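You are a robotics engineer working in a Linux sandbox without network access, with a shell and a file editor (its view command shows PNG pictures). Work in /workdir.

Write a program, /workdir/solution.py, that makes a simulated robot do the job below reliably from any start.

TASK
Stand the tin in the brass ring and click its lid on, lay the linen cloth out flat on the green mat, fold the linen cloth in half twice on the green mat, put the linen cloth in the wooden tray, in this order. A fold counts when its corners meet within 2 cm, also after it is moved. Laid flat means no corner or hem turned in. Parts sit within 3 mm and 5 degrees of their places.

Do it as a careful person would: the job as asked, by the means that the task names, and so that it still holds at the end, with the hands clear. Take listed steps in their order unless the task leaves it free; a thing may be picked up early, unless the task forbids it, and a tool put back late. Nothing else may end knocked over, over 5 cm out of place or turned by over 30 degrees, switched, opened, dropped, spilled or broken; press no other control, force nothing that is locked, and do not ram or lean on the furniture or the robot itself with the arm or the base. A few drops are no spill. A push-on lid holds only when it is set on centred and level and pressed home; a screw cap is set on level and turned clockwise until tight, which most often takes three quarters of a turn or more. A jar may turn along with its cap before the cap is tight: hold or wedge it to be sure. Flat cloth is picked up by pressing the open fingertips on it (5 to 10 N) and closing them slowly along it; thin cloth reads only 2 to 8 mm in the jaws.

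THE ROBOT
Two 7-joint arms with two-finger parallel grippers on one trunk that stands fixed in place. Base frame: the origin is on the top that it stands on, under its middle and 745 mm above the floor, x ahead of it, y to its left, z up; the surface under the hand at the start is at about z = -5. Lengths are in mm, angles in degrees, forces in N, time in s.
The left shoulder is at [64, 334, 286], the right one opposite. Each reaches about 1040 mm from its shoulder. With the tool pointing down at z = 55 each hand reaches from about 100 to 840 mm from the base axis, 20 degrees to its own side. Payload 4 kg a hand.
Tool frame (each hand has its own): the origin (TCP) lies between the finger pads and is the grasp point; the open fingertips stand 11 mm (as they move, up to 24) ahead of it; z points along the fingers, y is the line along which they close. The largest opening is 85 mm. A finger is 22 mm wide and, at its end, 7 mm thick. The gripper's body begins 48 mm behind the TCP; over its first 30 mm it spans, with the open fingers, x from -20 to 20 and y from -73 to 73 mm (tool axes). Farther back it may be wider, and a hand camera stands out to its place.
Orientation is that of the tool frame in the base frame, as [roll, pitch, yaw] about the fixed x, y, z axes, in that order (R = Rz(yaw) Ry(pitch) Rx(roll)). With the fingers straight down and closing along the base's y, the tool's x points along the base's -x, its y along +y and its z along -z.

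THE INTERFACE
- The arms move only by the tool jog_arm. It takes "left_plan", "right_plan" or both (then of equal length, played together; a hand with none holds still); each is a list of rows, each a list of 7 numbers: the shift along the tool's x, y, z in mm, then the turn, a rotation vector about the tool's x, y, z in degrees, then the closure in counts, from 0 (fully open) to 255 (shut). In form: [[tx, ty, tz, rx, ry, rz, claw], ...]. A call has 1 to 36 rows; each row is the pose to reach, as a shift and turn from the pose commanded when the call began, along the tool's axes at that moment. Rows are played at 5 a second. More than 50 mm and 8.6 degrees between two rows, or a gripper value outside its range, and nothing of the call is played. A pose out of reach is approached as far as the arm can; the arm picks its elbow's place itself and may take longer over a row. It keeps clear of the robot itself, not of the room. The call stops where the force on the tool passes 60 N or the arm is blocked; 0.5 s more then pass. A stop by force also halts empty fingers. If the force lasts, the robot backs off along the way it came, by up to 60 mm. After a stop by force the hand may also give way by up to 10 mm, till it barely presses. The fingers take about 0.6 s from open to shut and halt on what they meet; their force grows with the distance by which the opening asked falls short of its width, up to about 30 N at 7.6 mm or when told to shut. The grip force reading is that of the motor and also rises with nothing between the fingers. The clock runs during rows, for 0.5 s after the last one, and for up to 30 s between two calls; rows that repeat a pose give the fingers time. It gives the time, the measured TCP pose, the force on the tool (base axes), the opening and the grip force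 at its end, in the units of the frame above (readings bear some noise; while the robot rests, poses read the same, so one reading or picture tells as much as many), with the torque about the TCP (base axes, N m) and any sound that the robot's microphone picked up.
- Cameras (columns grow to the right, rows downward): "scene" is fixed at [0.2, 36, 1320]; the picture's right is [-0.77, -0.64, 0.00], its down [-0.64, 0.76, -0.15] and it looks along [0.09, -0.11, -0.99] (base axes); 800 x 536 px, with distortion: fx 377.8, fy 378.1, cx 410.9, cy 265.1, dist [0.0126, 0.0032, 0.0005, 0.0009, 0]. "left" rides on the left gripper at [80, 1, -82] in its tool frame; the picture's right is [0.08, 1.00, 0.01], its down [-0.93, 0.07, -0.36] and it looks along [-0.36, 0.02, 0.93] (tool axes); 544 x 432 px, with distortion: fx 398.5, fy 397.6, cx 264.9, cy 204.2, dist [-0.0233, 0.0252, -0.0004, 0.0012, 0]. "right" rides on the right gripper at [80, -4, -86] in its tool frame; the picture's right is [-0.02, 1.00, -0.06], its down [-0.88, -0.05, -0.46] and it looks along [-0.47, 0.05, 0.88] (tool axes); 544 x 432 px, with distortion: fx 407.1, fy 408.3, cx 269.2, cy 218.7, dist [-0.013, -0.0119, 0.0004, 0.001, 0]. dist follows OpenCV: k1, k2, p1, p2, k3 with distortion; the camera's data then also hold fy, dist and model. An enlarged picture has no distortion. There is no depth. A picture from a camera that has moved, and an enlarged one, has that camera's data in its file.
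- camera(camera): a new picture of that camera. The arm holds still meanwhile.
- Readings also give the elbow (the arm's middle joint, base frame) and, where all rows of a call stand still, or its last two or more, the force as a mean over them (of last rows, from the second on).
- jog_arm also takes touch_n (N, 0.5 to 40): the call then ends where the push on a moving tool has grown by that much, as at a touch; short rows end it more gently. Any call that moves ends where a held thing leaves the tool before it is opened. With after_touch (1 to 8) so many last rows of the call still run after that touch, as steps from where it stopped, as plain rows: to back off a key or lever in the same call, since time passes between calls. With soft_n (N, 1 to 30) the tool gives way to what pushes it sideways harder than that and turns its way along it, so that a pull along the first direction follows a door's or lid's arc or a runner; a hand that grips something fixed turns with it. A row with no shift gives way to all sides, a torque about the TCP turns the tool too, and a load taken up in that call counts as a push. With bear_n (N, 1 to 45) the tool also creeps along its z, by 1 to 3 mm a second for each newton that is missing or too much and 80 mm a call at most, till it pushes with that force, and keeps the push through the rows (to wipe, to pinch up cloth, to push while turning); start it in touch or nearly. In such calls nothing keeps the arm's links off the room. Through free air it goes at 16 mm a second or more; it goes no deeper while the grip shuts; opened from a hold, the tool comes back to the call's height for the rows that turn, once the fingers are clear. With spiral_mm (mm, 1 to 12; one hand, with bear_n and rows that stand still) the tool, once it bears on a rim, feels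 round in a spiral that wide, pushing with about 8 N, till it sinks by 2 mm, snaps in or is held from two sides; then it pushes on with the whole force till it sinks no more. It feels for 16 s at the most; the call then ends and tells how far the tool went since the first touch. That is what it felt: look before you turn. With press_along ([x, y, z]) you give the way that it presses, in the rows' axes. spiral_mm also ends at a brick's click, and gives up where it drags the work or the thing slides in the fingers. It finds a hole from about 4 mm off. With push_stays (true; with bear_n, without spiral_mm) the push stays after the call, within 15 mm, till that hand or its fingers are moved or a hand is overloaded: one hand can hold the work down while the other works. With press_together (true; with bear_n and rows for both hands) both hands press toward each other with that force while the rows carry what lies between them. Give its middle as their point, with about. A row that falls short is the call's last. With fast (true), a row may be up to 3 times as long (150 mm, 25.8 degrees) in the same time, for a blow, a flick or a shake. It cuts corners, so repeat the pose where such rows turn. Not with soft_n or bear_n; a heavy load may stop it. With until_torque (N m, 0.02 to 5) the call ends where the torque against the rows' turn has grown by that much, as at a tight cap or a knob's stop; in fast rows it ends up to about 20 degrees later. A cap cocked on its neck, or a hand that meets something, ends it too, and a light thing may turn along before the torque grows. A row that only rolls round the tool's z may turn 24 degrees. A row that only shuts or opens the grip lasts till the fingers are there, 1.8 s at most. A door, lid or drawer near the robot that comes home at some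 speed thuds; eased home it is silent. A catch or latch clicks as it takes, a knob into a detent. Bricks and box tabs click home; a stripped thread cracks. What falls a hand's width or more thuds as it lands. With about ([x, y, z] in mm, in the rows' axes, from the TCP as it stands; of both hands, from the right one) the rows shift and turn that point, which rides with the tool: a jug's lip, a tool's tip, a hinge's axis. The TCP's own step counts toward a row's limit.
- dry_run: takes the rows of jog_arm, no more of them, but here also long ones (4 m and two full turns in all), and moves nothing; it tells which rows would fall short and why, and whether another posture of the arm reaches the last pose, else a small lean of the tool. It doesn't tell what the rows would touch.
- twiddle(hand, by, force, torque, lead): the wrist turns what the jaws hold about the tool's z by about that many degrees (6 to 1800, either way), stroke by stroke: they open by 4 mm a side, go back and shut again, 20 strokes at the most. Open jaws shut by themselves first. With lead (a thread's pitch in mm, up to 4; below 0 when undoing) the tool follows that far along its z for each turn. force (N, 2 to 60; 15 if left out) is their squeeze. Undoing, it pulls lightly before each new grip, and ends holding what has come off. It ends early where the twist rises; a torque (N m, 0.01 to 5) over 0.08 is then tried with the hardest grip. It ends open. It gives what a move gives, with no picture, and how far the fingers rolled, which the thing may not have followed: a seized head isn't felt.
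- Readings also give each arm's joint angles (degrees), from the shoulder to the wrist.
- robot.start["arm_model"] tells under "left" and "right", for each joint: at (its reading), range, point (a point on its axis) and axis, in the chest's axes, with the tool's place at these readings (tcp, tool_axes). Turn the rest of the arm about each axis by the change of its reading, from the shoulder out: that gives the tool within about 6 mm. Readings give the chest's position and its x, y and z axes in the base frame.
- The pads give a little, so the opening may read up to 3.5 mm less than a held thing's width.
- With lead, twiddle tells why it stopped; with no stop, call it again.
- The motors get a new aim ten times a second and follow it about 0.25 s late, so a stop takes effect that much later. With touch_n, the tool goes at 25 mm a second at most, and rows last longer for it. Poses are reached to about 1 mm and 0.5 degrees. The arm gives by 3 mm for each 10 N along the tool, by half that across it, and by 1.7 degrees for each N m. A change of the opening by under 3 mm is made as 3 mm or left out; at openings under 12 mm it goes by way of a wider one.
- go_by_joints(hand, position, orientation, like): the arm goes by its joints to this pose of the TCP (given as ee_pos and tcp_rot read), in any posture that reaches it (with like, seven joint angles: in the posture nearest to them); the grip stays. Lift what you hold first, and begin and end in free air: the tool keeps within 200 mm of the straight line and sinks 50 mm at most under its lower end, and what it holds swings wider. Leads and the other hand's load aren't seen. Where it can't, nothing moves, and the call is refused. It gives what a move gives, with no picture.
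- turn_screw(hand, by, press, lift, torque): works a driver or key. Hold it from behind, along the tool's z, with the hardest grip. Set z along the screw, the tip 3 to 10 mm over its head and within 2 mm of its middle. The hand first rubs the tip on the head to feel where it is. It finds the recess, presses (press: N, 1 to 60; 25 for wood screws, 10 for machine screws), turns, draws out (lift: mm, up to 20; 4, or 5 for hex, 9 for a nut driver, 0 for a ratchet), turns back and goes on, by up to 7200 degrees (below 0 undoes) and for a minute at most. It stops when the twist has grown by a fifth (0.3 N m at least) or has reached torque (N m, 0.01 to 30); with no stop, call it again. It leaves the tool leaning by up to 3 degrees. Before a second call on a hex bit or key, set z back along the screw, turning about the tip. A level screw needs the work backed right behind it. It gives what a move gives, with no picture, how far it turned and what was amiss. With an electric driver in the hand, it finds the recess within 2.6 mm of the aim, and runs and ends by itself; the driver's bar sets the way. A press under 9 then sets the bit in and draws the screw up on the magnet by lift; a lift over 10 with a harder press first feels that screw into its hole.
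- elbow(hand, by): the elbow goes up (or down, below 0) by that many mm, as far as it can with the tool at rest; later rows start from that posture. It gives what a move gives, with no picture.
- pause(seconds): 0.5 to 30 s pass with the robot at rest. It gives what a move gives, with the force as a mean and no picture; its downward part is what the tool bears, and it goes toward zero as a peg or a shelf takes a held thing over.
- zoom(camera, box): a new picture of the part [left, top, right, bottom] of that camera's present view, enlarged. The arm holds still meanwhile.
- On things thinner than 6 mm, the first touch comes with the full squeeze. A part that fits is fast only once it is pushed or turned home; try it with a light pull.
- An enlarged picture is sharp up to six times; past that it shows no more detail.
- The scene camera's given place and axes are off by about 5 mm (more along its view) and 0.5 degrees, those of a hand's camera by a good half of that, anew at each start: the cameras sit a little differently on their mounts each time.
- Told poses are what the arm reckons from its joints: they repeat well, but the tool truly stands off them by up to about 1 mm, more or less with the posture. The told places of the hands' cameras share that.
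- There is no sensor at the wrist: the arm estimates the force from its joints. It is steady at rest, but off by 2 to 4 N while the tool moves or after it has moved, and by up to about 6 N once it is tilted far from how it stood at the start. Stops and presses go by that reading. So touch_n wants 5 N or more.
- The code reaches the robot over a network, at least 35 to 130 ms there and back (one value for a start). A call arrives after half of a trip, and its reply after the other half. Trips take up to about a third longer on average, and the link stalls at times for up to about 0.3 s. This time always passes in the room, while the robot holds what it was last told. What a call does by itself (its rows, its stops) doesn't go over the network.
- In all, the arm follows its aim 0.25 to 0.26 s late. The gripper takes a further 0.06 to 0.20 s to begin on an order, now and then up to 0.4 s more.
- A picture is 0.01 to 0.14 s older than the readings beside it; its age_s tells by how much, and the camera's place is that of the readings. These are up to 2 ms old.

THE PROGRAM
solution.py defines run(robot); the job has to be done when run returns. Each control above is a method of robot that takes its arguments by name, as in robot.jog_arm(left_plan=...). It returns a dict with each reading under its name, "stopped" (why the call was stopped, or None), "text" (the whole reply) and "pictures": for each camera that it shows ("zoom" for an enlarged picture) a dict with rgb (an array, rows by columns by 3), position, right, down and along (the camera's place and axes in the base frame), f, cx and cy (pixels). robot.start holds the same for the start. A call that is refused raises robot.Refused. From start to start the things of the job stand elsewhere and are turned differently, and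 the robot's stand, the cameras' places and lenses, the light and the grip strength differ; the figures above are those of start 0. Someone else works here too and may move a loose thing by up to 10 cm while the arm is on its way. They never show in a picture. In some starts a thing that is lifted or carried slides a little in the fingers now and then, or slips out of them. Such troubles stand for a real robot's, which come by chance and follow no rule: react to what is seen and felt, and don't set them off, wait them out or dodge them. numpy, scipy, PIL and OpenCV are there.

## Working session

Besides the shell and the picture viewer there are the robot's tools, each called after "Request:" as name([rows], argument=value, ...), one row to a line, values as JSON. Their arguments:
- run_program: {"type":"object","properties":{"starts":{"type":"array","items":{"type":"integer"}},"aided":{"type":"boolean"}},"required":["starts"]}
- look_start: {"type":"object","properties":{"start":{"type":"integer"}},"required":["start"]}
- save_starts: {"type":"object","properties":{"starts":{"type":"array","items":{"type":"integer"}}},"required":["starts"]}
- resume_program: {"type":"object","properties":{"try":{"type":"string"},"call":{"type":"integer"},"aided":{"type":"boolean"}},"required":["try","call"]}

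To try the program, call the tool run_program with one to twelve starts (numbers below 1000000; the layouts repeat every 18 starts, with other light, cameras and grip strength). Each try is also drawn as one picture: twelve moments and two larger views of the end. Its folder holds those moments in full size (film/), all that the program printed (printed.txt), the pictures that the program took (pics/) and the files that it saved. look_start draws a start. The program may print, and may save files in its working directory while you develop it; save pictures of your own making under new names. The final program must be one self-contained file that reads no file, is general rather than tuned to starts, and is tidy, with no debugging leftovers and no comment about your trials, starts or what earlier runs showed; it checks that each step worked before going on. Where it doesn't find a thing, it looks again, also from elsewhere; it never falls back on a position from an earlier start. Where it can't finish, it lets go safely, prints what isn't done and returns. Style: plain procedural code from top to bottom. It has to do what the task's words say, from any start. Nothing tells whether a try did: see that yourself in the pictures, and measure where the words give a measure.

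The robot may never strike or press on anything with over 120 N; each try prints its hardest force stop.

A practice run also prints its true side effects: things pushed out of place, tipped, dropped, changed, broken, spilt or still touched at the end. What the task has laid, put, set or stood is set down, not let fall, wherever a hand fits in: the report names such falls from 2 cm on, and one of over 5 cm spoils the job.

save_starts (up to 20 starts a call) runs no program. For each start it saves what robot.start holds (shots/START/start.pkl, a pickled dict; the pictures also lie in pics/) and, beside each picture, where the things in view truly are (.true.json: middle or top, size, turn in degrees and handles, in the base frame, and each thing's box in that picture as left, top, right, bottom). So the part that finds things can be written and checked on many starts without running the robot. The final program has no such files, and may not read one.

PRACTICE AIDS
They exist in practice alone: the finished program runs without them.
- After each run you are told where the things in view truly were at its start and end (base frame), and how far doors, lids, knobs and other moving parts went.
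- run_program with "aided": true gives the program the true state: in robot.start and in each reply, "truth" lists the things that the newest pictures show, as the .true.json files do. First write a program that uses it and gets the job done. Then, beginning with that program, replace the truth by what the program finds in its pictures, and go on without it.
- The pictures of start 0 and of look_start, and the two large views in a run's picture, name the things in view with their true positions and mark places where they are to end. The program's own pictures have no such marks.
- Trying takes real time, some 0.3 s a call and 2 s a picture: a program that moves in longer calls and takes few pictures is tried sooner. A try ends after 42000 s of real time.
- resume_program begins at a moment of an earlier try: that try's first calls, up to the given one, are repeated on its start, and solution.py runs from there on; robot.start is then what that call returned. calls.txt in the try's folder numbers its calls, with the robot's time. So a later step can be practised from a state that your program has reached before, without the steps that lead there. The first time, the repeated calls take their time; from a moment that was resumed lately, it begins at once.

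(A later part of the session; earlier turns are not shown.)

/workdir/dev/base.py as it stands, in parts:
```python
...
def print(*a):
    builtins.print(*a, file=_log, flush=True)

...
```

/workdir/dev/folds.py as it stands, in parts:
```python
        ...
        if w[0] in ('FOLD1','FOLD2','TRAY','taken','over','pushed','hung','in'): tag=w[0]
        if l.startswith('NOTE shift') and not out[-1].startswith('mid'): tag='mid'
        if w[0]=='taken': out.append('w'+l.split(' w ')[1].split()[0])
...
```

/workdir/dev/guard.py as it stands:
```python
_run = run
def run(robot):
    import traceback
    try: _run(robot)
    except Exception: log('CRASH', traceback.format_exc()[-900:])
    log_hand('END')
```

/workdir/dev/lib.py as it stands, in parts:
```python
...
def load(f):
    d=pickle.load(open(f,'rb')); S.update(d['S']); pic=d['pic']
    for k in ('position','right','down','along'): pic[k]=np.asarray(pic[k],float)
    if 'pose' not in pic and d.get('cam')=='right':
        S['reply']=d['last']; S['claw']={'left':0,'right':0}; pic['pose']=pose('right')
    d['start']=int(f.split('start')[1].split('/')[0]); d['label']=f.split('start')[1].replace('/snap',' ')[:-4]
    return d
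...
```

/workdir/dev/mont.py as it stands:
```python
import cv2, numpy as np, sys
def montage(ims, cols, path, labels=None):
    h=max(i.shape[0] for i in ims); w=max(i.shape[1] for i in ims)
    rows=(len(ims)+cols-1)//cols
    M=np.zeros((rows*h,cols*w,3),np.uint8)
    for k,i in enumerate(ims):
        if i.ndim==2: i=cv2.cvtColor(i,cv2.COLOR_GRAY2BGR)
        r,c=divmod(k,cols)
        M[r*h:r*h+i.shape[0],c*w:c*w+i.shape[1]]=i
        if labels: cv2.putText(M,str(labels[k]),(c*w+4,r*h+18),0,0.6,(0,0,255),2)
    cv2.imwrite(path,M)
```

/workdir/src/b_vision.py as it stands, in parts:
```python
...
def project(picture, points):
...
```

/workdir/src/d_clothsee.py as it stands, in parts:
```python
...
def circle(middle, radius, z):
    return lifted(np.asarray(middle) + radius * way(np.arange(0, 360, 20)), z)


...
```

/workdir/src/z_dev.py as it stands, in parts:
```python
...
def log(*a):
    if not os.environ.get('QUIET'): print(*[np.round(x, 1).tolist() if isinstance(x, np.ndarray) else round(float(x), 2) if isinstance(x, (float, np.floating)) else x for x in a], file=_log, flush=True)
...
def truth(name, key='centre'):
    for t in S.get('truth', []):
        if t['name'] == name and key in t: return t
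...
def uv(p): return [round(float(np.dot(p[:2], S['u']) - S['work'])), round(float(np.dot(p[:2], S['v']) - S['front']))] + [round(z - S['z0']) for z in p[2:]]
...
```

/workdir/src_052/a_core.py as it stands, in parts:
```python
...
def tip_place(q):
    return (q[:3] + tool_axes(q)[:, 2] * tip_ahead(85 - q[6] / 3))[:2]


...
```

```bash
cd /workdir && cat dev/sum.sh dev/ed.py dev/b.sh; ls dev | tr '\n' ' '; sh dev/sum.sh 053; python3 dev/lay.py 052,053
```

```text
for d in $(ls -d /workdir/runs/$1* | sort -t t -k4 -n); do echo -n "$(basename $d | sed 's/.*start//'): "; awk '/^CLOTH/{if(!f)printf "%d ",$2*100+.5} /^span/{printf "(%d%s) ",$2,$3} /^MISHAP/{f=0;printf "[M:%s %s %s] ",$3,$4,$NF} /^pull back/{printf "PB "} /^stroke /{f=1;printf "s"} /^SMOOTHED/{f=0;printf " "} /^pull in/{printf "PI "} /^fetch/{printf "F "} /^shake/{printf "SH "} /^FOLD/{f=1;printf "%s ",$1} /^NOTE/{$1="";printf "{%s } ",$0} /^TRAY/{printf "TRAY "} /out of reach/{printf "OOR "} /refused/{printf "REF "} /^seated/{printf "spiral "} /^moved/{printf "moved "} /left the tool/{printf "SLIP "} /^take /{printf "%s ",$2} /Error|GiveUp:|Mishap:/{printf "<<%s>> ",substr($0,length($0)-30)} /^END r/{printf "t=%d rt=%s",$4,$6}' $d/log.txt | sed 's/\.0//g; s/excess //g; s/, / /g; s/wavy /w/g; s/blunt /b/g; s/gap /G/g; s/{ edge [0-9]* }//; s/{ /{/g; s/ }/}/g'; echo; done
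def sub(f, a, b, n=1):
    f='/workdir/src/'+f+'.py'; s=open(f).read(); assert s.count(a)>=1, (f,a); open(f,'w').write(s.replace(a,b,n))

def between(f,a,b,new):
    f='/workdir/src/'+f+'.py'; s=open(f).read(); i=s.index(a); j=s.index(b,i) if b else len(s); open(f,'w').write(s[:i]+new+s[j:])
#!/bin/sh
# usage: b.sh xN state args
cd /workdir; (cat src/*.py; echo "STATE='/workdir/runs/$2.pkl'; ARGS=($3,)"; cat dev/$1.py dev/guard.py) > solution.py
aid.py b.sh base.py cl.py cl2.py cl_view.py e.py e1.py e10.py e11.py e12.py e13.py e14.py e15.py e16.py e2.py e3.py e4.py e5.py e6.py e7.py e8.py e9.py ed.py fl.py folds.py geo.py geo2.py geo3.py guard.py kink.py lay.py lib.py m1.py m2.py mont.py multi.py pr.py raw.py sh2.py sh3.py show.py snaps.py stack.py sum.sh t1.py t10.py t11.py t12.py t13.py t14.py t15.py t2.py t3.py t4.py t5.py t6.py t7.py t8.py t9.py vis.py x1.py x10.py x11.py x12.py x13.py x14.py x15.py x16.py x17.py x18.py x19.py x2.py x20.py x3.py x4.py x5.py x6.py x7.py x8.py x9.py 108: tin lid  28 F 33 (290g) 42 (270g) 51 (257g) 55 (397g) 53 (301O) 77 PB 99 ssss 98 (315I) 98 ssss 99 (309I) 98 ssss 96 PB 97 ssss 98 (301O) 82 PB 100 PB 100 ssss 100 (316O) 83 PB 100 PB 100 ssss 100 PB 99 ssss 99 PB 100 PB 100 ssss 100 PB 100 ssss 100 PB 100 (309I) << RuntimeError('dev time limit')>> <<RuntimeError: dev time limit>> t=1785 rt=3008
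110: tin lid  25 F 37 (225g) 55 (240g) 73 (266g) 70 (270g) 65 (265g) 86 (302O) 74 PB 100 (309I) 98 ssss 99 (301O) 81 PB 100 ssss 99 (289g) 85 (306O) 78 PB 100 ssss 98 (299I) 94 ssss 94 (302I) 100 ssss 97 (300I) 96 ssss 97 (309O) 81 PB 99 sss<< RuntimeError('dev time limit')>> <<RuntimeError: dev time limit>> t=1666 rt=3003
111: tin lid  27 F 28 (235g) 46 (255g) 88 (280O) 77 PB 94 ssss 93 FOLD1 {[-9 2] w9 b10 G19} [M:folded cloth's meet] 47 PI 47 (321g) 47 SLIP [M:cloth was hand] 50 (239g) 77 (308O) 73 PI 76 (308I) 82 (305I) 93 ssss 95 FOLD1 {[-1 1] w5 b4 G12} {shift -11} {shift -11.5} FOLD2 {[14 12 -10 4] w5 b6 G21} [M:folded cloth's meet] 26 (186g) 71 (315I) 93 (301I) 92 ssss 93 (308O) 70 PB 90 (307I) << RuntimeError('dev time limit')>> <<RuntimeError: dev time limit>> t=1507 rt=3016
114: tin spiral lid {edge -0} 30 F 41 (236g) 73 (291I) 94 ssss 94 FOLD1 {[3 1] w3 b3 G10} {shift -3} {shift -1.5} FOLD2 {[1 10 3 8] w5 b4 G24} {[4 5] w2 b3 G27} TRAY {[9 2 -1 2] w7 b6 G15} t=600 rt=1180
116: tin spiral lid spiral  31 F 35 (327g) 41 (227g) 36 (224g) 35 (189g) 32 (235g) 36 SH 32 (255g) 45 (279g) 74 [M:fingers got cloth] 78 (324I) 80 (304O) 78 PB 95 (306O) 78 PB 96 (308O) 80 PB 94 (318I) 96 (305I) 96 (306I) 97 (308I) << RuntimeError('dev time limit')>> <<RuntimeError: dev time limit>> t=1368 rt=3000
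118: tin spiral lid  23 F 28 (292g) 25 (278g) 33 (207g) 57 (299O) 72 PB 91 [M:cloth slipped hand] 35 (255g) 67 (272g) 65 (334g) 69 (318g) 69 (295I) 90 (299I) 93 ssss 95 PB 96 ssss 94 PB 96 ssss 94 (311I) 95 PB 97 ssss 96 PB 97 ssss 97 PB 96 sss<< RuntimeError('dev time limit')>> <<RuntimeError: dev time limit>> t=1551 rt=3001
120: tin lid  28 F 36 (283g) 32 SLIP [M:cloth was hand] 45 (318g) 70 SH 33 (206g) 73 (250g) 74 (274g) 72 (300g) 56 (294g) 56 SH 34 (259g) 44 (257g) 44 (251g) 67 (267g) 68 (325g) 50 (282g) 41 (263g) 47 SH << RuntimeError('dev time limit')>> <<RuntimeError: dev time limit>> t=1258 rt=3000
121: tin lid  26 F 28 (215g) 32 (250g) 68 (313O) 75 PB 90 ssss 90 PB 91 ssss 90 PB 91 ssss 90 PB 93 ssss 90 (309I) 91 ssss 94 (308I) 96 ssss 95 FOLD1 {[-4 -1] w3 b2 G14} {shift -1} {shift 2} FOLD2 {[3 3 6 10] w4 b5 G12} {[6 4] w5 b5 G12} {[6 3] w4 b6 G13} TRAY {[1 4 2 3] w4 b4 G13} t=1327 rt=2368
122: tin spiral lid spiral  27 F 31 (250g) 50 (249g) 51 (261g) 70 (279I) 75 (306I) 88 (294O) 78 PB 96 ssss 95 (303I) 96 ssss 98 FOLD1 {[-2 0] w4 b6 G13} {shift -2.5} {shift -2.5} FOLD2 {[2 2 -0 4] w3 b4 G25} {[1 4] w2 b3 G32} TRAY {[-0 1 0 2] w3 b4 G28} t=1052 rt=2217
123: tin lid  28 F 32 (271g) 52 (273g) 74 (305O) 77 PB 99 ssss 98 PB 99 ssss 97 PB 98 ssss 98 PB 98 PB 99 ssss 98 PB 98 ssss 98 PB 98 (309I) 98 ssss 98 FOLD1 {[2 3] w4 b3 G9} {shift -4} {shift 3.5} FOLD2 {[-2 -0 3 5] w2 b3 G15} {[4 1] w2 b2 G18} TRAY {[-1 1 -1 -1] w2 b2 G16} t=1297 rt=2284
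124: tin spiral lid  25 F 27 (235g) 49 (255g) 53 (241g) 54 (190g) 65 (271g) 79 (306O) 77 PB 97 ssss 96 PB 98 ssss 97 PB 98 ssss 96 PB 98 ssss 97 PB 97 ssss 97 PB 97 ssss 97 PB 98 ssss 98 PB 98 PB 98 ssss 97 PB 97 ssss 98 FOLD1 {[0 -2] w4 b3 G13} {shift -5} {shift -8} FOLD2 {[1 12 3 1] w7 b7 G20} {[2 5] w7 b7 G20} {[0 6] w7 b6 G21} OOR OOR TRAY {[11 5 -3 -1] w6 b7 G16} t=1795 rt=2916
125: tin lid  29 F 37 (215g) 55 (315g) 85 (301O) 79 PB 99 (308I) 92 (305O) 81 PB 98 ssss 99 (308O) 83 PB 99 ssss 98 (289I) 99 ssss 98 PB 99 ssss 97 PB 98 ssss 97 PB 99 ssss 96 (307I) 99 ssss 98 (312I) 100 ssss 98 (302O) 75 PB 93 ssss 91 PB 92 ssss 91 PB << RuntimeError('dev time limit')>> <<RuntimeError: dev time limit>> t=1759 rt=3002
 91 L 1  98 | 1-2  -6,  6 4-3  -5,  2 rear -306 front 31,33 | T60/30 moved   1, -5 F2 top-low  -4, -1 4-3  -3,  1 G10 | T G11
 92 L 2  95 | 1-2 -24, -7 4-3  -6,-12 rear -312 front 28,16
 93 L 3  98 | 1-2  -4,  0 4-3  -4,  4 rear -298 front 31,35 | T60/14 moved -13, 12 F2 top-low  13,-15 4-3   2,  2 G22
 94 L 4  96 | 1-2  -4,  3 4-3  -7,  4 rear -302 front 30,34 | T60/33 moved   0,  0 F2 top-low  -5,  2 4-3  -6,  1 G11 | T G 9
 95 L 5  96 | 1-2  -1,  9 4-3  -6, 10 rear -304 front 28,38 | T60/39 moved  -5,-14 F2 top-low   3, 10 4-3  -6,  1 G16 | T G20
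 96 L 6  96 | 1-2   2,  6 4-3 -10,  3 rear -303 front 32,35 | T60/20 moved   0, -3 F2 top-low  -8,  7 4-3  -9,  0 G18 | T G19
 97 L 7  97 | 1-2 -17, 15 4-3  -5, -5 rear -303 front 30,25 | T60/35 moved   1, -3 F2 top-low   3,  0 4-3  -2, 19 G22 | T G31
 99 L 9  96 | 1-2  -5, -5 4-3  -5, -8 rear -293 front 35,27 | T60/34 moved   0, -1 F2 top-low  -7, -5 4-3  -6,  5 G19 | T G15
101 L11 100 | 1-2  -5,  4 4-3  -4,  0 rear -307 front 27,27 | T60/34 moved   1,  0 F2 top-low  -1, -2 4-3  -5,  3 G 9 | T G 9
102 L12  98 | 1-2 -28, 15 4-3  -5, -1 rear -299 front 31,30 | T60/44 moved  -2,  1 F2 top-low  11, -8 4-3  -3,  8 G33 | T G31
107 L17  99 | 1-2   5, -5 4-3  -7,  4 rear -301 front 21,25 | T34/16 moved   1, -1 F2 top-low  -5, 27 4-3  -2,  0 G32 | T G57
111 L 3  93 | 1-2   0, 13 4-3  -5, 18 rear -312 front 10,28
111 L 3  95 | 1-2  -3,  5 4-3 -12,  0 rear -301 front 29,29 | T60/12 moved -15, -1 F2 top-low   7, -1 4-3 -14, 12 G20
114 L 6  94 | 1-2  -2,  2 4-3  -6,  7 rear -299 front 27,34 | T60/20 moved  -4,-14 F2 top-low  13,  6 4-3  -5,  0 G23 | T G14
121 L13  95 | 1-2  -1,  9 4-3  -2, 13 rear -302 front 29,42 | T60/41 moved  -2, -1 F2 top-low   6,  0 4-3   1, -3 G12 | T G13
122 L14  98 | 1-2  -4,-10 4-3  -2, -6 rear -304 front 35,29 | T60/37 moved  -4, -4 F2 top-low   6,  9 4-3  -6,  9 G25 | T G27
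123 L15  98 | 1-2  -9, -2 4-3  -6, -5 rear -302 front 32,27 | T60/20 moved   1, -2 F2 top-low  -1,  6 4-3  -6,  6 G15 | T G15
124 L16  98 | 1-2  -4, -3 4-3  -8, -5 rear -302 front 33,28 | T60/36 moved -10,  2 F2 top-low  11,  6 4-3 -12,  3 G20 | T G16
```

```bash
cd /workdir && cat dev/kink.py; cat dev/geo3.py; grep -v "^   \|^down\|^pinch" runs/053_start124/log.txt | cut -c1-200 | sed -n 30,140p
```

```text
import os; os.environ['QUIET']='1'
from lib import *
import re,collections
res=collections.defaultdict(list)
for r in sum([sorted(glob.glob(f'/workdir/runs/{p}_*')) for p in sys.argv[1].split(',')],[]):
    sn=sorted(glob.glob(r+'/snap*.pkl'),key=lambda f:int(f.split('snap')[1][:-4]))
    load(sn[-1])
    if 'work' not in S: continue
    P=None; hist=[[] for _ in range(4)]; seen=[-1]*4
    for l in open(r+'/log.txt'):
        if l.startswith(('FOLD1','stroke')): break
        if l.startswith('CLOTH'):
            P=np.array(eval(l[l.index('[['):]),float); op=float(l.split()[1])
        if l.startswith('   seen') and op>=.9:
            C=np.array(eval(l[l.index('[['):]),float)
            for k in range(4):
                if seen[k]!=len(hist[k]):
                    seen[k]=len(hist[k]); off=np.linalg.norm(C-P[k,:2],axis=1).min()
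                    key='never' if not hist[k] else 'n%d'%min(len(hist[k]),3)
                    res[key].append((int(P[k,2]),int(off)))
                    if hist[k]: res['min%d'%(min(hist[k])//10*10)].append((int(P[k,2]),int(off)))
        if l.startswith('pinch ') and P is not None:
            q=np.array(eval(l[l.index('['):l.index(']')+1])); p=np.array(uv(tip_place(q)))
            for k in range(4):
                d=length(P[k,:2]-p)
                if d<70: hist[k].append(d)
for k in sorted(res):
    a=np.array(res[k]); print(k,len(a),'z>=5: %.2f  z>=9: %.2f off>=12: %.2f'%((a[:,0]>=5).mean(),(a[:,0]>=9).mean(),(a[:,1]>=12).mean()))
import os; os.environ['QUIET']='1'
import lib
from lib import *
# play the folds on a kinematic stand-in and report rows that are not usable
def setup(st):
    m=thing(st,'green mat','top'); t=thing(st,'wooden tray'); b=thing(st,'wooden tray','top')
    u,v=way(m['yaw']),way(m['yaw']-90); c=np.array(m['top'][:2])
    S.update({'u': u, 'v': v, 'front': c @ v + 340, 'back': c @ v - 340, 'end': c @ u - 480, 'far end': c @ u + 480, 'z0': m['top'][2], 'tray': (np.array(t['centre'][:2]), t['yaw'], np.array(t['size'][:2])), 'bay': (np.array(b['top'][:2]), b['yaw'], np.array(b['size'])), 'side':335,'table edge':11.4,'pressed':{h:0 for h in HANDS},'claw':{h:0 for h in HANDS}})
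    S['work'] = max((corners_of(*S['tray']) @ S['u']).max() + 195, FOOT['right'] @ S['u'] - 50)
P={}; bad={}; stage=['']; J=[]
def note(h,q):
    P[h]=q; S['claw'][h]=q[6]
    if h=='left' and stage[0]!='f1' and posture(h,q) is not None: J.append(posture(h,q))
    if not usable(h,q) and not (posture(h,q) is not None and 141<posture(h,q)[3]<144):
        j=posture(h,q); bad.setdefault((stage[0],h[0]),[]).append((uv(lifted(tip_place(q),q[2]-24)), None if j is None else ('post' if in_reach(h,q) else j[[3,4,5,6]].round().astype(int).tolist())))
def play(paths,**k):
    for h,p in paths.items():
        for q in p: note(h,q)
lib.play=play; lib.pose=lambda h:P[h].copy(); lib.opening=lambda h:3; lib.snap=lambda h:0; lib.hem_beyond=lambda *a:0; lib.jump=note; lib.log_hand=lib.log_peek=lib.log_cloth=lib.park=lib.look_at=lib.look_at_cloth=lib.find_cloth=lambda *a,**k:None; lib.folded_ends=lambda *a,**k:None; lib.find_cloth_in_bay=lambda *a:{'hidden':np.zeros(3)}
lib.look_at_cloth=lambda xy,h:xy; lib.folded_ends=lambda xy,square:xy
_t=lib.take_at_edge; sp=[]
def tk(f,o,s): r=_t(f,o,s); sp.append((list(r[1].values()),[round(s[h]) for h in HANDS])); return r
lib.take_at_edge=tk
for st in range(18):
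    setup(st); bad.clear(); sp.clear(); J.clear()
    lib.overhanging_end=lambda xy:xy; P.update({h:tip_pose(spot(S['work'],-170),200,heading(S['u']),0) for h in HANDS}); stage[0]='f1'; hs=[]; _s=lib.stroking; lib.stroking=lambda h,r:(hs.append((h[0],round(length(r)),round(length(P[h][4:6])))),_s(h,r))[1]
    for c in corners_of(spot(S['work'],-182),heading(S['u']),np.array([338,338])): smooth_corner(c,spot(S['work'],-182))
    lib.stroking=_s; sp.append(hs); g=fold_once(corners_of(spot(S['work'],-172),heading(S['u']),np.array([335,335])))
    a=g@S['u']-81; E=lambda o:np.array([spot(a+168,o),spot(a,o)])
    stage[0]='f2'; fold_again(E(-300),E(-4),np.array([22,22])); n=len(J)
    stage[0]='pu'; r,f=E(-304),E(-134); a+=105; lib.overhanging_end=lambda xy:(E(-131),E(-4),np.array([23,26])); g=push_to_edge(r,f); m=len(J); lib.folded_ends=lambda xy,square:xy
    stage[0]='tr'; put_in_tray(*g)
    print(st,'tilts,splays',sp,{k:(len(v),v[len(v)//2]) for k,v in bad.items()})
    if len(sys.argv)>1:
        for part in (J[:n],J[n:m],J[m:]): print('    ',[j[[3,4,5,6]].round().astype(int).tolist() for j in part[::max(len(part)//7,1)]])
take lid 73.0 124.5 124.5 -6
  snap 18  call 55 t 127.2
gripped 6.1 r t 134.2 rt 115 call 58 [594.4, -501.0, 18.6, 124.5, 3.7, -5.0, 120.0] F [-1.3, -0.9, -1.2] w 56.1 31.3 J [-15, 50, 2, 88, 4, 38, -43]
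touched 0.1 r t 140.7 rt 123 call 60 [700.3, -657.9, 41.0, 124.5, 3.4, -4.7, 120.0] F [0.3, -0.3, 0.8] w 56.1 31.4 J [-26, 68, 1, 39, 2, 68, -30]
  snap 19  call 65 t 150.7
  snap 20  call 67 t 152.5
  at lid on the tin [701.3, -659.3] 28.62
pressed -0.7 r t 166.7 rt 144 call 72 [701.1, -657.5, 54.4, 124.5, 3.5, -4.7, 255.0] F [-5.5, 1.9, 14.5] w 0.0 22.0 J [-26, 68, 1, 38, 2, 69, -30]
  snap 21  call 76 t 175.5
bay [635.6, -525.7] 124.5 [211.7, 219.0] {'name': 'wooden tray', 'top': [636.0, -525.0, -3.0], 'size': [212.0, 218.0], 'yaw': 124.0}
WORK -354.73
NOTE edge 10
  snap 22 cloth call 85 t 203.6
CLOTH 0.25 top 78 [[-534, -419, 2], [-372, -283, 0], [-403, -349, 0], [-513, -395, 0]]
  snap 23 heap call 87 t 207.8
  snap 24 heap call 89 t 209.7
fetch [458.2, -583.5] [432.7, -662.7]
  snap 25 cloth call 101 t 239.7
CLOTH 0.27 top 49 [[40, -232, 27], [-167, -135, 3], [104, -145, 5], [87, -111, 0]]
pair 1.35 0.82 [93, -224] [-167, -176] 0.7 0.0 -10.49 0.0 0.0
pulls [-2.6, 0.5, 1.3, 2.3, 3.9, 8.2]
span 235.11 g
  snap 26 cloth call 123 t 294.9
CLOTH 0.49 top 38 [[8, -161, 0], [-183, -270, 13], [130, -281, 8], [142, -131, 8]]
pair 3.29 2.38 [121, -359] [-190, -268] 0.69 0.0 -16.25 0.0 60.0
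pulls [-1.2, 0.0, 3.6]
span 255.97 g
  snap 27 cloth call 142 t 348.3
CLOTH 0.53 top 31 [[24, -150, 0], [-174, -310, 6], [127, -279, 5], [156, -128, 8]]
pair 2.9 2.08 [133, -351] [-178, -314] 0.53 0.07 -6.84 0.0 30.0
pulls [-0.2, 0.7, 5.1]
span 241.59 g
  snap 28 cloth call 161 t 400.2
  snap 29 cloth call 163 t 402.5
CLOTH 0.54 top 39 [[-33, -145, 0], [-197, -322, 13], [98, -270, 5], [76, -80, 9]]
pair 1.91 1.42 [73, -80] [-140, -114] 0.7 0.42 8.99 0.0 0.0
pulls [1.7, 2.1, 3.4, 11.0]
span 190.35 g
  snap 30 cloth call 183 t 453.9
CLOTH 0.65 top 31 [[-22, -314, 2], [-209, -72, 4], [105, -58, 9], [91, -277, 4]]
pair 3.53 2.99 [105, -59] [-212, -69] 0.22 0.04 1.85 0.0 0.0
pulls [0.3, 1.9, 4.0, 7.4]
span 271.54 g
  snap 31 cloth call 203 t 513.1
CLOTH 0.79 top 31 [[-162, -45, 0], [-162, -328, 31], [145, -279, 6], [158, -52, 8]]
pair 4.33 3.85 [158, -52] [-168, -43] 0.35 0.82 -1.59 0.0 0.0
pulls [-0.1, 2.7, 3.4, 7.8]
span 306.75 O
  snap 32 cloth call 223 t 567.0
CLOTH 0.77 top 15 [[-163, 22, -64], [-141, -239, 9], [180, -230, 0], [166, 24, -78]]
pull back [170, -219] [-127, -229] -111.56
pressing l t 586.2 rt 1373 call 231 [216.8, -74.4, 15.7, 124.7, -0.1, -0.3, 255.0] F [-0.4, -3.1, 2.9] w 0.0 25.3 J [68, 42, -1, 109, 1, 29, -14]
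pressing r t 586.2 rt 1373 call 231 [380.1, -323.2, 16.2, 125.1, -2.8, 1.0, 255.0] F [-1.4, -1.3, 5.1] w 0.0 25.8 J [0, 36, 0, 128, -3, 19, -52]
slid l t 590.0 rt 1384 call 232 [137.1, -154.8, 15.7, 124.8, 0.0, -0.2, 255.0] F [1.3, -0.4, 3.1] w 0.0 25.9 J [81, 46, 0, 98, 0, 36, -25]
slid r t 590.0 rt 1384 call 232 [301.9, -406.7, 16.1, 125.1, -2.8, 1.0, 255.0] F [0.8, 2.4, 2.2] w 0.0 25.8 J [-19, 33, -1, 140, 2, 10, -39]
  snap 33 cloth call 238 t 603.6
CLOTH 0.97 top 9 [[-176, -15, 0], [-164, -345, 1], [160, -342, 0], [153, -12, 7]]
stroke r t 612.2 rt 1406 call 242 [540.5, -230.3, 15.9, 258.6, 0.1, 0.2, 255.0] F [-0.9, 0.3, 1.5] w 0.0 26.5 J [11, 46, -1, 97, 1, 36, 66]
CLOTH 0.97 top 9 [[-176, -14, 0], [-164, -345, 1], [160, -342, 0], [153, -12, 7]]
stroked
CLOTH 0.96 top 11 [[-214, 22, 0], [-202, -309, 4], [123, -306, 0], [117, 21, 7]]
stroke r t 625.5 rt 1425 call 250 [317.7, -376.9, 16.4, 168.6, -2.9, 0.3, 255.0] F [-2.0, -1.1, 0.1] w 0.0 23.7 J [-10, 34, 0, 138, 0, 11, -1]
CLOTH 0.96 top 11 [[-214, 22, 0], [-202, -309, 3], [123, -306, 0], [117, 21, 7]]
stroked
CLOTH 0.96 top 11 [[-214, 22, 0], [-203, -308, 5], [123, -306, 0], [117, 21, 7]]
stroke l t 644.7 rt 1451 call 260 [387.7, -7.5, 15.7, 169.5, 0.3, -0.1, 255.0] F [-0.7, -1.7, 1.0] w 0.0 26.1 J [46, 44, 1, 102, -1, 34, -34]
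CLOTH 0.96 top 11 [[-214, 22, 0], [-203, -308, 5], [123, -306, 0], [116, 22, 7]]
stroked
CLOTH 0.96 top 11 [[-214, 22, 0], [-203, -308, 5], [123, -306, 0], [116, 21, 7]]
stroke l t 661.1 rt 1487 call 268 [166.1, -156.8, 14.5, 259.2, 0.1, -0.0, 255.0] F [-0.2, 0.4, 0.7] w 0.0 24.9 J [78, 47, 1, 96, -1, 37, -156]
CLOTH 0.96 top 11 [[-214, 22, 0], [-203, -308, 5], [123, -306, 0], [116, 21, 7]]
stroked
CLOTH 0.96 top 11 [[-214, 22, 0], [-203, -308, 5], [121, -305, 0], [116, 21, 7]]
SMOOTHED
  snap 34 cloth call 276 t 674.5
  snap 35 cloth call 278 t 676.8
CLOTH 0.96 top 11 [[-214, 22, 0], [-203, -308, 5], [121, -305, 0], [116, 21, 7]]
pull back [110, -293] [-191, -295] -41.76
pressing l t 696.3 rt 1534 call 286 [190.7, -165.9, 15.7, 125.1, 0.2, -0.2, 255.0] F [-1.8, -0.2, 2.3] w 0.0 24.0 J [75, 48, 0, 93, 1, 39, -21]
pressing r t 696.3 rt 1534 call 286 [362.4, -413.6, 16.0, 124.9, -1.9, 0.3, 255.0] F [-1.4, -0.4, 5.4] w 0.0 26.5 J [-15, 35, 1, 130, -1, 17, -38]
slid l t 698.9 rt 1543 call 287 [132.6, -155.5, 15.7, 125.2, 0.2, -0.3, 255.0] F [2.8, -2.7, 3.2] w 0.0 24.2 J [82, 46, 0, 98, 0, 36, -27]
slid r t 698.9 rt 1543 call 287 [307.2, -405.9, 15.9, 125.0, -1.7, 0.4, 255.0] F [0.2, -0.1, 3.9] w 0.0 25.7 J [-17, 33, 1, 140, -1, 8, -37]
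  snap 36 cloth call 293 t 712.8
CLOTH 0.98 top 9 [[-177, -21, 0], [-166, -349, 2], [165, -346, 0], [152, -16, 7]]
stroke r t 721.3 rt 1567 call 297 [533.2, -233.9, 16.2, 258.3, 0.2, -0.0, 255.0] F [-0.6, -2.0, 0.6] w 0.0 26.0 J [12, 45, 0, 99, 0, 35, 67]
CLOTH 0.98 top 9 [[-177, -21, 0], [-166, -349, 2], [165, -346, 0], [152, -16, 7]]
stroked
CLOTH 0.97 top 12 [[-214, 14, 0], [-202, -314, 4], [125, -312, 0], [117, 15, 7]]
stroke r t 734.6 rt 1589 call 305 [312.0, -379.8, 16.1, 168.9, -2.8, 0.6, 255.0] F [-1.6, 0.4, 1.4] w 0.0 23.6 J [-11, 33, 0, 139, -1, 10, 1]
CLOTH 0.97 top 12 [[-214, 14, 0], [-202, -314, 4], [125, -312, 0], [117, 15, 7]]
stroked
CLOTH 0.97 top 11 [[-214, 14, 0], [-202, -314, 3], [125, -312, 0], [117, 15, 7]]
stroke l t 753.3 rt 1614 call 315 [383.7, -12.2, 15.7, 168.4, -0.1, 0.1, 255.0] F [1.2, -0.3, 1.3] w 0.0 25.2 J [47, 45, 0, 101, -1, 34, -34]
CLOTH 0.97 top 11 [[-214, 14, 0], [-202, -314, 3], [125, -312, 0], [116, 17, 7]]
stroked
CLOTH 0.97 top 11 [[-214, 14, 0], [-202, -314, 3], [125, -312, 0], [116, 16, 7]]
stroke l t 769.8 rt 1640 call 323 [159.5, -157.8, 14.5, 258.2, -0.1, -0.3, 255.0] F [0.1, -3.8, 0.7] w 0.0 20.7 J [79, 47, 1, 96, -2, 37, -155]
CLOTH 0.97 top 11 [[-214, 14, 0], [-202, -314, 3], [125, -312, 0], [116, 16, 7]]
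stroked
CLOTH 0.97 top 11 [[-214, 14, 0], [-202, -314, 3], [124, -311, 0], [116, 16, 7]]
SMOOTHED
  snap 37 cloth call 331 t 783.5
  snap 38 cloth call 333 t 785.9
CLOTH 0.97 top 11 [[-214, 14, 0], [-202, -314, 3], [124, -311, 0], [116, 16, 7]]
pull back [113, -300] [-188, -303] -34.75
pressing l t 805.0 rt 1730 call 341 [183.3, -167.1, 15.7, 125.0, 0.2, -0.2, 255.0] F [0.4, -3.7, 2.1] w 0.0 25.7 J [76, 48, 0, 93, 0, 39, -21]
pressing r t 805.0 rt 1730 call 341 [354.8, -415.2, 16.1, 125.3, -2.8, 0.6, 255.0] F [-1.4, -1.8, 7.1] w 0.0 26.1 J [-16, 35, 0, 130, 0, 18, -38]
slid l t 807.7 rt 1738 call 342 [133.0, -155.4, 15.8, 125.0, 0.2, -0.3, 255.0] F [0.6, -1.4, 3.0] w 0.0 25.8 J [82, 46, 0, 98, 0, 36, -26]
slid r t 807.7 rt 1738 call 342 [306.5, -406.1, 16.1, 125.3, -2.7, 0.7, 255.0] F [-0.1, -2.0, 3.0] w 0.0 26.0 J [-17, 33, 0, 139, 0, 10, -37]
  snap 39 cloth call 348 t 821.4
CLOTH 0.98 top 10 [[-181, -21, 0], [-168, -348, 1], [163, -343, 0], [148, -15, 7]]
```

```bash
cd /workdir && cat dev/lib.py dev/sh3.py dev/cl_view.py dev/lay.py; grep -n "snap.*over" runs/053_start{114,122,124,111}/log.txt
```

```text
import os,glob,json,sys
os.environ['OFFLINE']='1'
sys.path.insert(0,'/workdir/dev')
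from mont import montage
for _f in sorted(glob.glob('/workdir/src/*.py')): exec(compile(open(_f).read(),_f,'exec'))
def things(st):
    return sum([json.load(open(f'/workdir/shots/{st%18}/pics/000_{c}.true.json'))['things'] for c in('scene','left','right')],[])+[dict(name='green mat',top=[240,153,-4],size=[960,680],yaw=102)]
def thing(st,name,key='centre'): return [t for t in things(st) if t['name']==name and key in t][0]
def load(f):
    d=pickle.load(open(f,'rb')); S.update(d['S']); pic=d['pic']
    for k in ('position','right','down','along'): pic[k]=np.asarray(pic[k],float)
    if 'pose' not in pic and d.get('cam')=='right':
        S['reply']=d['last']; S['claw']={'left':0,'right':0}; pic['pose']=pose('right')
    d['start']=int(f.split('start')[1].split('/')[0]); d['label']=f.split('start')[1].replace('/snap',' ')[:-4]
    return d
def snaps(pat,tags=None):
    for f in sorted(glob.glob(f'/workdir/runs/{pat}/snap*.pkl')):
        d=load(f)
        if tags is None or d['tag'] in tags.split(','): yield d
def bgr(view): return np.uint8(np.clip(np.exp(view['colour'])-8,0,255))[...,::-1].copy()
_fc=find_cloth
def find_cloth(pic,middle=None): return _fc(pic if middle is None else mat_view(pic))
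import sys, glob, os, cv2
sys.path.insert(0,'/workdir/dev')
from mont import montage
# usage: sh3.py run '72:-3,-2 73:-1' W   (indices into the hand-camera/zoom pictures of the try)
fs=[]
for part in sys.argv[2].split():
    sts,idx=part.split(':')
    for st in sts.split(','):
        g=[f for f in sorted(glob.glob(f'/workdir/runs/{sys.argv[1]}_start{st}/pics/*.png'), key=lambda f:int(os.path.basename(f).split('_')[0])) if 'scene' not in f]
        fs+=[g[int(i)] for i in idx.split(',')]
W=int(sys.argv[3]) if len(sys.argv)>3 else 266
ims=[cv2.imread(f) for f in fs]
ims=[i[:, (i.shape[1]-int(i.shape[0]*1.25))//2:(i.shape[1]+int(i.shape[0]*1.25))//2] if i.shape[1]>1.3*i.shape[0] else i for i in ims]
ims=[cv2.resize(i,(W,int(W*.8)),interpolation=cv2.INTER_AREA) for i in ims]
montage(ims,min(len(ims),int(sys.argv[4]) if len(sys.argv)>4 else 1600//W),'/workdir/out/m1.png',[f.split('/')[3][9:]+':'+os.path.basename(f)[:-4] for f in fs]); print(len(fs))
import os; os.environ['QUIET']='1'
from lib import *
# usage: cl_view.py 'pattern[@lo:hi],...' cols [lo:hi per run] [half]; env TAGS, EDGE=1 draws found outline, ALL=1 keeps repeated looks
pat,cols=sys.argv[1],int(sys.argv[2]); half=float(sys.argv[4]) if len(sys.argv)>4 else 270
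W=int(os.environ.get('WIDE',1600))//cols; ims=[];lab=[]
for p in pat.split(','):
  p,_,rng=p.partition('@'); sl=slice(*[int(x) if x else None for x in (rng or (sys.argv[3] if len(sys.argv)>3 else ':')).split(':')])
  for r in sorted(glob.glob('/workdir/runs/'+p),key=lambda r:(r.split('_start')[0],int(r.split('start')[1]))):
    fs=[]; last=None
    for f in sorted(glob.glob(r+'/snap*.pkl'),key=lambda f:int(f.split('snap')[1][:-4])):
        d=pickle.load(open(f,'rb'))
        if d['tag'] in os.environ.get('TAGS','cloth').split(','):
            if last is not None and d['call']-last<=3 and not os.environ.get('ALL'): fs.pop()
            fs.append(f); last=d['call']
    for f in fs[sl]:
        d=load(f); pic=d['pic']; t=np.linspace(-half,half,2*W)
        c=S['bay'][0] if d['tag']=='bay' else spot(S['work'],-170 if half>190 else -half+25)
        G=c+t[None,:,None]*-S['u']+t[:,None,None]*-S['v']
        col,seen=sample(pic,G,S['z0']); im=cv2.resize(np.uint8(np.clip(np.exp(col)-8,0,255))[...,::-1]*seen[...,None],(W,W),interpolation=cv2.INTER_AREA)
        px=lambda p:(int(W/2-(p-c)@S['u']*W/2/half),int(W/2-(p-c)@S['v']*W/2/half))
        T=truth('linen cloth')
        for k,p in enumerate(T['own_corners'] if T else []):
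            cv2.circle(im,px(shadow(pic,p,S['z0'])),3,[(0,0,255),(0,140,255),(255,0,255),(255,0,0)][k],1)
        if os.environ.get('EDGE'):
            cl=find_cloth(pic,spot(S['work'],-175))
            if cl:
                for p,h in zip(cl['edge'][::2],cl['hidden'][::2]): cv2.circle(im,px(p),0,(0,0,255) if h else (0,0,0),1)
        cv2.putText(im,d['label']+(' %.0f'%(100*T['lies_open']) if T else ''),(2,12),0,.42,(0,0,255),1)
        ims.append(im)
montage(ims,cols,'/workdir/out/m1.png')
import sys,glob,re,numpy as np
# signed layer offsets: L1 rear-bottom, L2 rear-top, L3 front-top, L4 front-bottom
rows=[]
for pat in sys.argv[1].split(','):
  for r in sorted(glob.glob(f'/workdir/runs/{pat}_*'),key=lambda r:int(r.split('start')[1])):
    last=None; want=None; order=None; s=''; info=''
    for l in open(r+'/log.txt'):
        if l.startswith('CLOTH'):
            P=np.array(eval(l[l.index('[['):]),float); op=float(l.split()[1])
            if want and order is not None:
                Q=P[order]; f=lambda d:'%3d,%3d'%(d[0],d[1]); G=np.linalg.norm(Q[:,None]-Q,axis=-1).max()
                if want=='FOLD1': s+=' | 1-2 %s 4-3 %s rear %4d front %d,%d'%(f(Q[0]-Q[1]),f(Q[3]-Q[2]),Q[:2,1].min(),Q[2,1],Q[3,1]); Q1=Q
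                if want=='FOLD2': s+=' | %s moved %s F2 top-low %s 4-3 %s G%2d'%(info,f(Q[:2].mean(0)-Q1[:2].mean(0)),f(Q[2:].mean(0)-Q[:2].mean(0)),f(Q[3]-Q[2]),G)
                if want=='TRAY': s+=' | T G%2d'%G
                want=None
            last=P
        elif l.startswith('FOLD1'):
            if s: print(s)
            order=[np.argmax(last[:,:2]@d) for d in ([-1,1],[-1,-1],[1,-1],[1,1])]; s='%3s L%2d %3d'%(r.split('start')[1],int(r.split('start')[1])%18,op*100+.5); want='FOLD1'
        elif l.startswith(('FOLD2','TRAY')): want=l.split()[0]
        elif l.startswith('tilts'): info='T'+'/'.join(re.findall(r': (\d+)',l)[:2])
    if s: print(s)
runs/053_start114/log.txt:157:  snap 33 over call 220 t 486.6
runs/053_start114/log.txt:160:  snap 34 over call 221 t 486.6
runs/053_start122/log.txt:238:  snap 42 over call 392 t 934.6
runs/053_start122/log.txt:241:  snap 43 over call 393 t 934.6
runs/053_start124/log.txt:442:  snap 62 over call 762 t 1651.6
runs/053_start124/log.txt:445:  snap 63 over call 763 t 1651.6
runs/053_start111/log.txt:281:  snap 43 over call 473 t 1086.2
runs/053_start111/log.txt:284:  snap 44 over call 474 t 1086.2
```

```bash
cd /workdir/dev && cat > raw2.py <<'E'
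import os; os.environ['QUIET']='1'
from lib import *
# usage: raw2.py '053_start114:33,34 ...' cols W ; raw snaps with true corners
ims=[]; W=int(sys.argv[3])
for part in sys.argv[1].split():
    r,idx=part.split(':')
    for i in idx.split(','):
        d=load(f'/workdir/runs/{r}/snap{int(i):02d}.pkl'); pic=d['pic']; im=pic['rgb'][...,::-1].copy(); T=truth('linen cloth')
        for k,p in enumerate(T['own_corners'] if T else []):
            cv2.circle(im,tuple(np.int32(project(pic,p))),3,[(0,0,255),(0,140,255),(255,0,255),(255,0,0)][k],1)
        im=cv2.resize(im,(W,int(W*im.shape[0]/im.shape[1])),interpolation=cv2.INTER_AREA); cv2.putText(im,d['label'],(2,12),0,.42,(0,0,255),1); ims.append(im)
montage(ims,int(sys.argv[2]),'/workdir/out/m1.png')
E
python3 raw2.py '053_start114:31,32,33,34,35 053_start124:60,61,62,63,64' 5 390
```

```text
(no output)
```

View /workdir/out/m1.png

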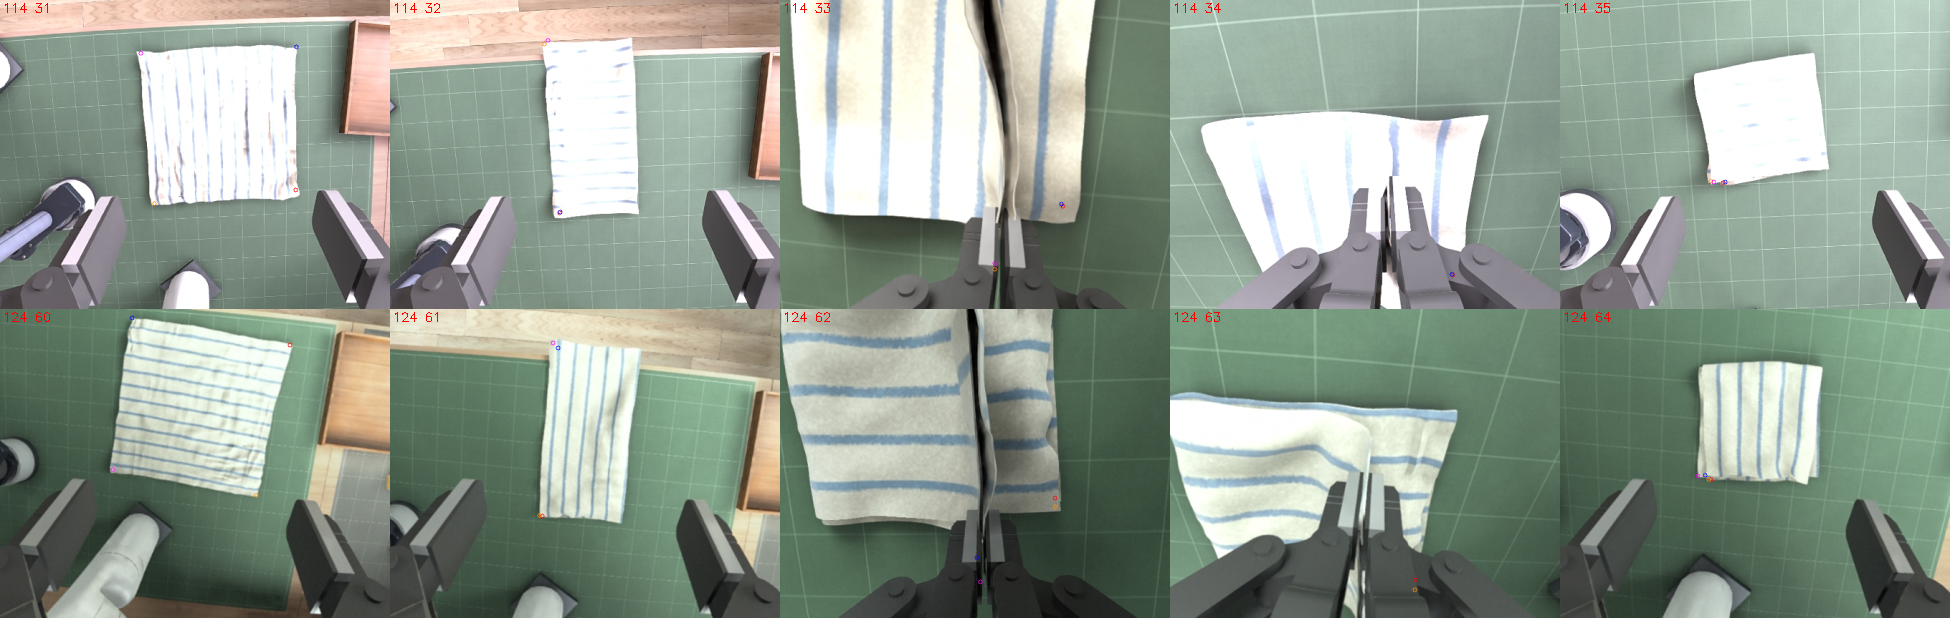

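```bash
cd /workdir/dev && cat > t16.py <<'E'
import os; os.environ['QUIET']='1'
from lib import *
for r in sum([sorted(glob.glob(f'/workdir/runs/{p}_*')) for p in sys.argv[1].split(',')],[]):
    sn=sorted(glob.glob(r+'/snap*.pkl'),key=lambda f:int(f.split('snap')[1][:-4])); load(sn[-1])
    on=False; s=''; f=lambda d:'%3d,%3d'%(round(d[0]),round(d[1])); tag=None
    for l in open(r+'/log.txt'):
        if l.startswith('FOLD1'):
            order=[np.argmax(P[:,:2]@d) for d in ([-1,1],[-1,-1],[1,-1],[1,1])]; tag='f1'; s=r.split('start')[1].rjust(4)
        elif l.startswith(('under l','taken l','over l')) and s:
            q=np.array(eval(l[l.index('['):l.index(']')+1])); tip=np.array(uv(tip_place(q))); tag=l.split()[0]
        elif l.startswith('NOTE shift') and s: tag='look'; s+=' sh%5.1f'%float(l.split()[2])
        elif l.startswith('FOLD2'): tag='end'
        elif l.startswith('CLOTH'):
            P=np.array(eval(l[l.index('[['):]),float)
            if tag and s:
                Q=P[order]; low,top=Q[:2,:2].mean(0),Q[2:,:2].mean(0)
                if tag=='f1': low0,top0=low,top
                elif tag=='under': s+=' | under top %s'%f(top-top0)
                elif tag=='taken': s+=' | taken low %s top-tip %s'%(f(low-low0),f(top-tip))
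                elif tag=='look': s+=(' | look low %s'%f(low-low0) if '| look' not in s else '')
                elif tag=='over': s+=' | down low %s top-tip %s z %2d'%(f(low-low0),f(top-tip),Q[2:,2].mean())
                elif tag=='end': print(s+' | end low %s top-tip %s top-low %s'%(f(low-low0),f(top-tip),f(top-low))); s=''
            tag=None
E
python3 t16.py 052,053
```

```text
 101 | under top   0,  2 | taken low   2,  4 top-tip  18, 14 | down low   1,  0 top-tip  18,  0 z 30 | end low   1,  0 top-tip  16,-28 top-low  -1, -2
 102 | under top   0, -2 | taken low  -1,  4 top-tip  11, 14 | down low  -4,  1 top-tip  10,  0 z 30 | end low  -2,  2 top-tip  16,-27 top-low  12, -8
 107 | under top   0, -4 | taken low   0,  0 top-tip   5,  4 | down low   1, -1 top-tip   6,  9 z 20 | end low   1, -1 top-tip  11, -7 top-low  -6, 28
  91 | under top   0,  0 | taken low   2,  1 top-tip  12, 17 | down low   2, -4 top-tip  12,  0 z 33 | end low   2, -6 top-tip  12,-32 top-low  -4, -1
  93 | under top  -2, -2 | taken low -12, 16 top-tip  13, 20 | down low -13, 13 top-tip  14,  0 z 33 | end low -14, 12 top-tip  16,-32 top-low  14,-16
  94 | under top  -2, -2 | taken low   0,  0 top-tip  10, 16 | down low  -2, -3 top-tip  10,  0 z 31 | end low   0,  0 top-tip  14,-26 top-low  -6,  2
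  95 | under top   0, -3 | taken low   0,  0 top-tip  15, 15 | down low  -6,-12 top-tip  16, -2 z 32 | end low  -6,-14 top-tip  19,-26 top-low   3, 10
  96 | under top  -2,  0 | taken low   0,  0 top-tip  10, 14 | down low  -2, -4 top-tip  10,  0 z 30 | end low   0, -4 top-tip  10,-22 top-low  -8,  8
  97 | under top   0,  0 | taken low   0,  0 top-tip  12, 13 | down low   0, -2 top-tip  12,  0 z 29 | end low   1, -4 top-tip  12,-24 top-low   4,  0
  99 | under top  -2, -2 | taken low   0,  0 top-tip  10, 19 | down low   0, -2 top-tip  11, -1 z 33 | end low   0, -1 top-tip  13,-34 top-low  -8, -5
 111 | under top   0, -1 | taken low  -8, 10 top-tip  15, 20 sh-11.0 | look low  -9, 10 sh-11.5 | down low -17,  0 top-tip  16,  0 z 35 | end low -15, -1 top-tip   6,-52 top-low   8, -2
 114 | under top   0, -3 | taken low   0,  0 top-tip  14, 12 sh -3.0 | look low   1,  0 sh -1.5 | down low  -8,-14 top-tip  16,  0 z 29 | end low  -4,-14 top-tip  14,-27 top-low  14,  6
 121 | under top   0, -2 | taken low   0,  4 top-tip  19, 18 sh -1.0 | look low  -1,  4 sh  2.0 | down low  -4, -2 top-tip  18,  0 z 35 | end low  -2, -1 top-tip  22,-28 top-low   6,  0
 122 | under top   0, -1 | taken low  -1,  4 top-tip  18, 14 sh -2.5 | look low  -1,  2 sh -2.5 | down low  -5, -4 top-tip  18,  0 z 30 | end low  -4, -4 top-tip  15,-26 top-low   6,  9
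 123 | under top  -1,  2 | taken low   0,  0 top-tip  12, 17 sh -4.0 | look low   0,  0 sh  3.5 | down low   0, -1 top-tip  12,  0 z 32 | end low   2, -2 top-tip  12,-32 top-low  -1,  6
 124 | under top   0,  0 | taken low  -6,  8 top-tip  15, 18 sh -5.0 | look low  -6,  7 sh -8.0 | down low -10,  4 top-tip  14,  0 z 32 | end low -10,  2 top-tip  10,-32 top-low  11,  6
```

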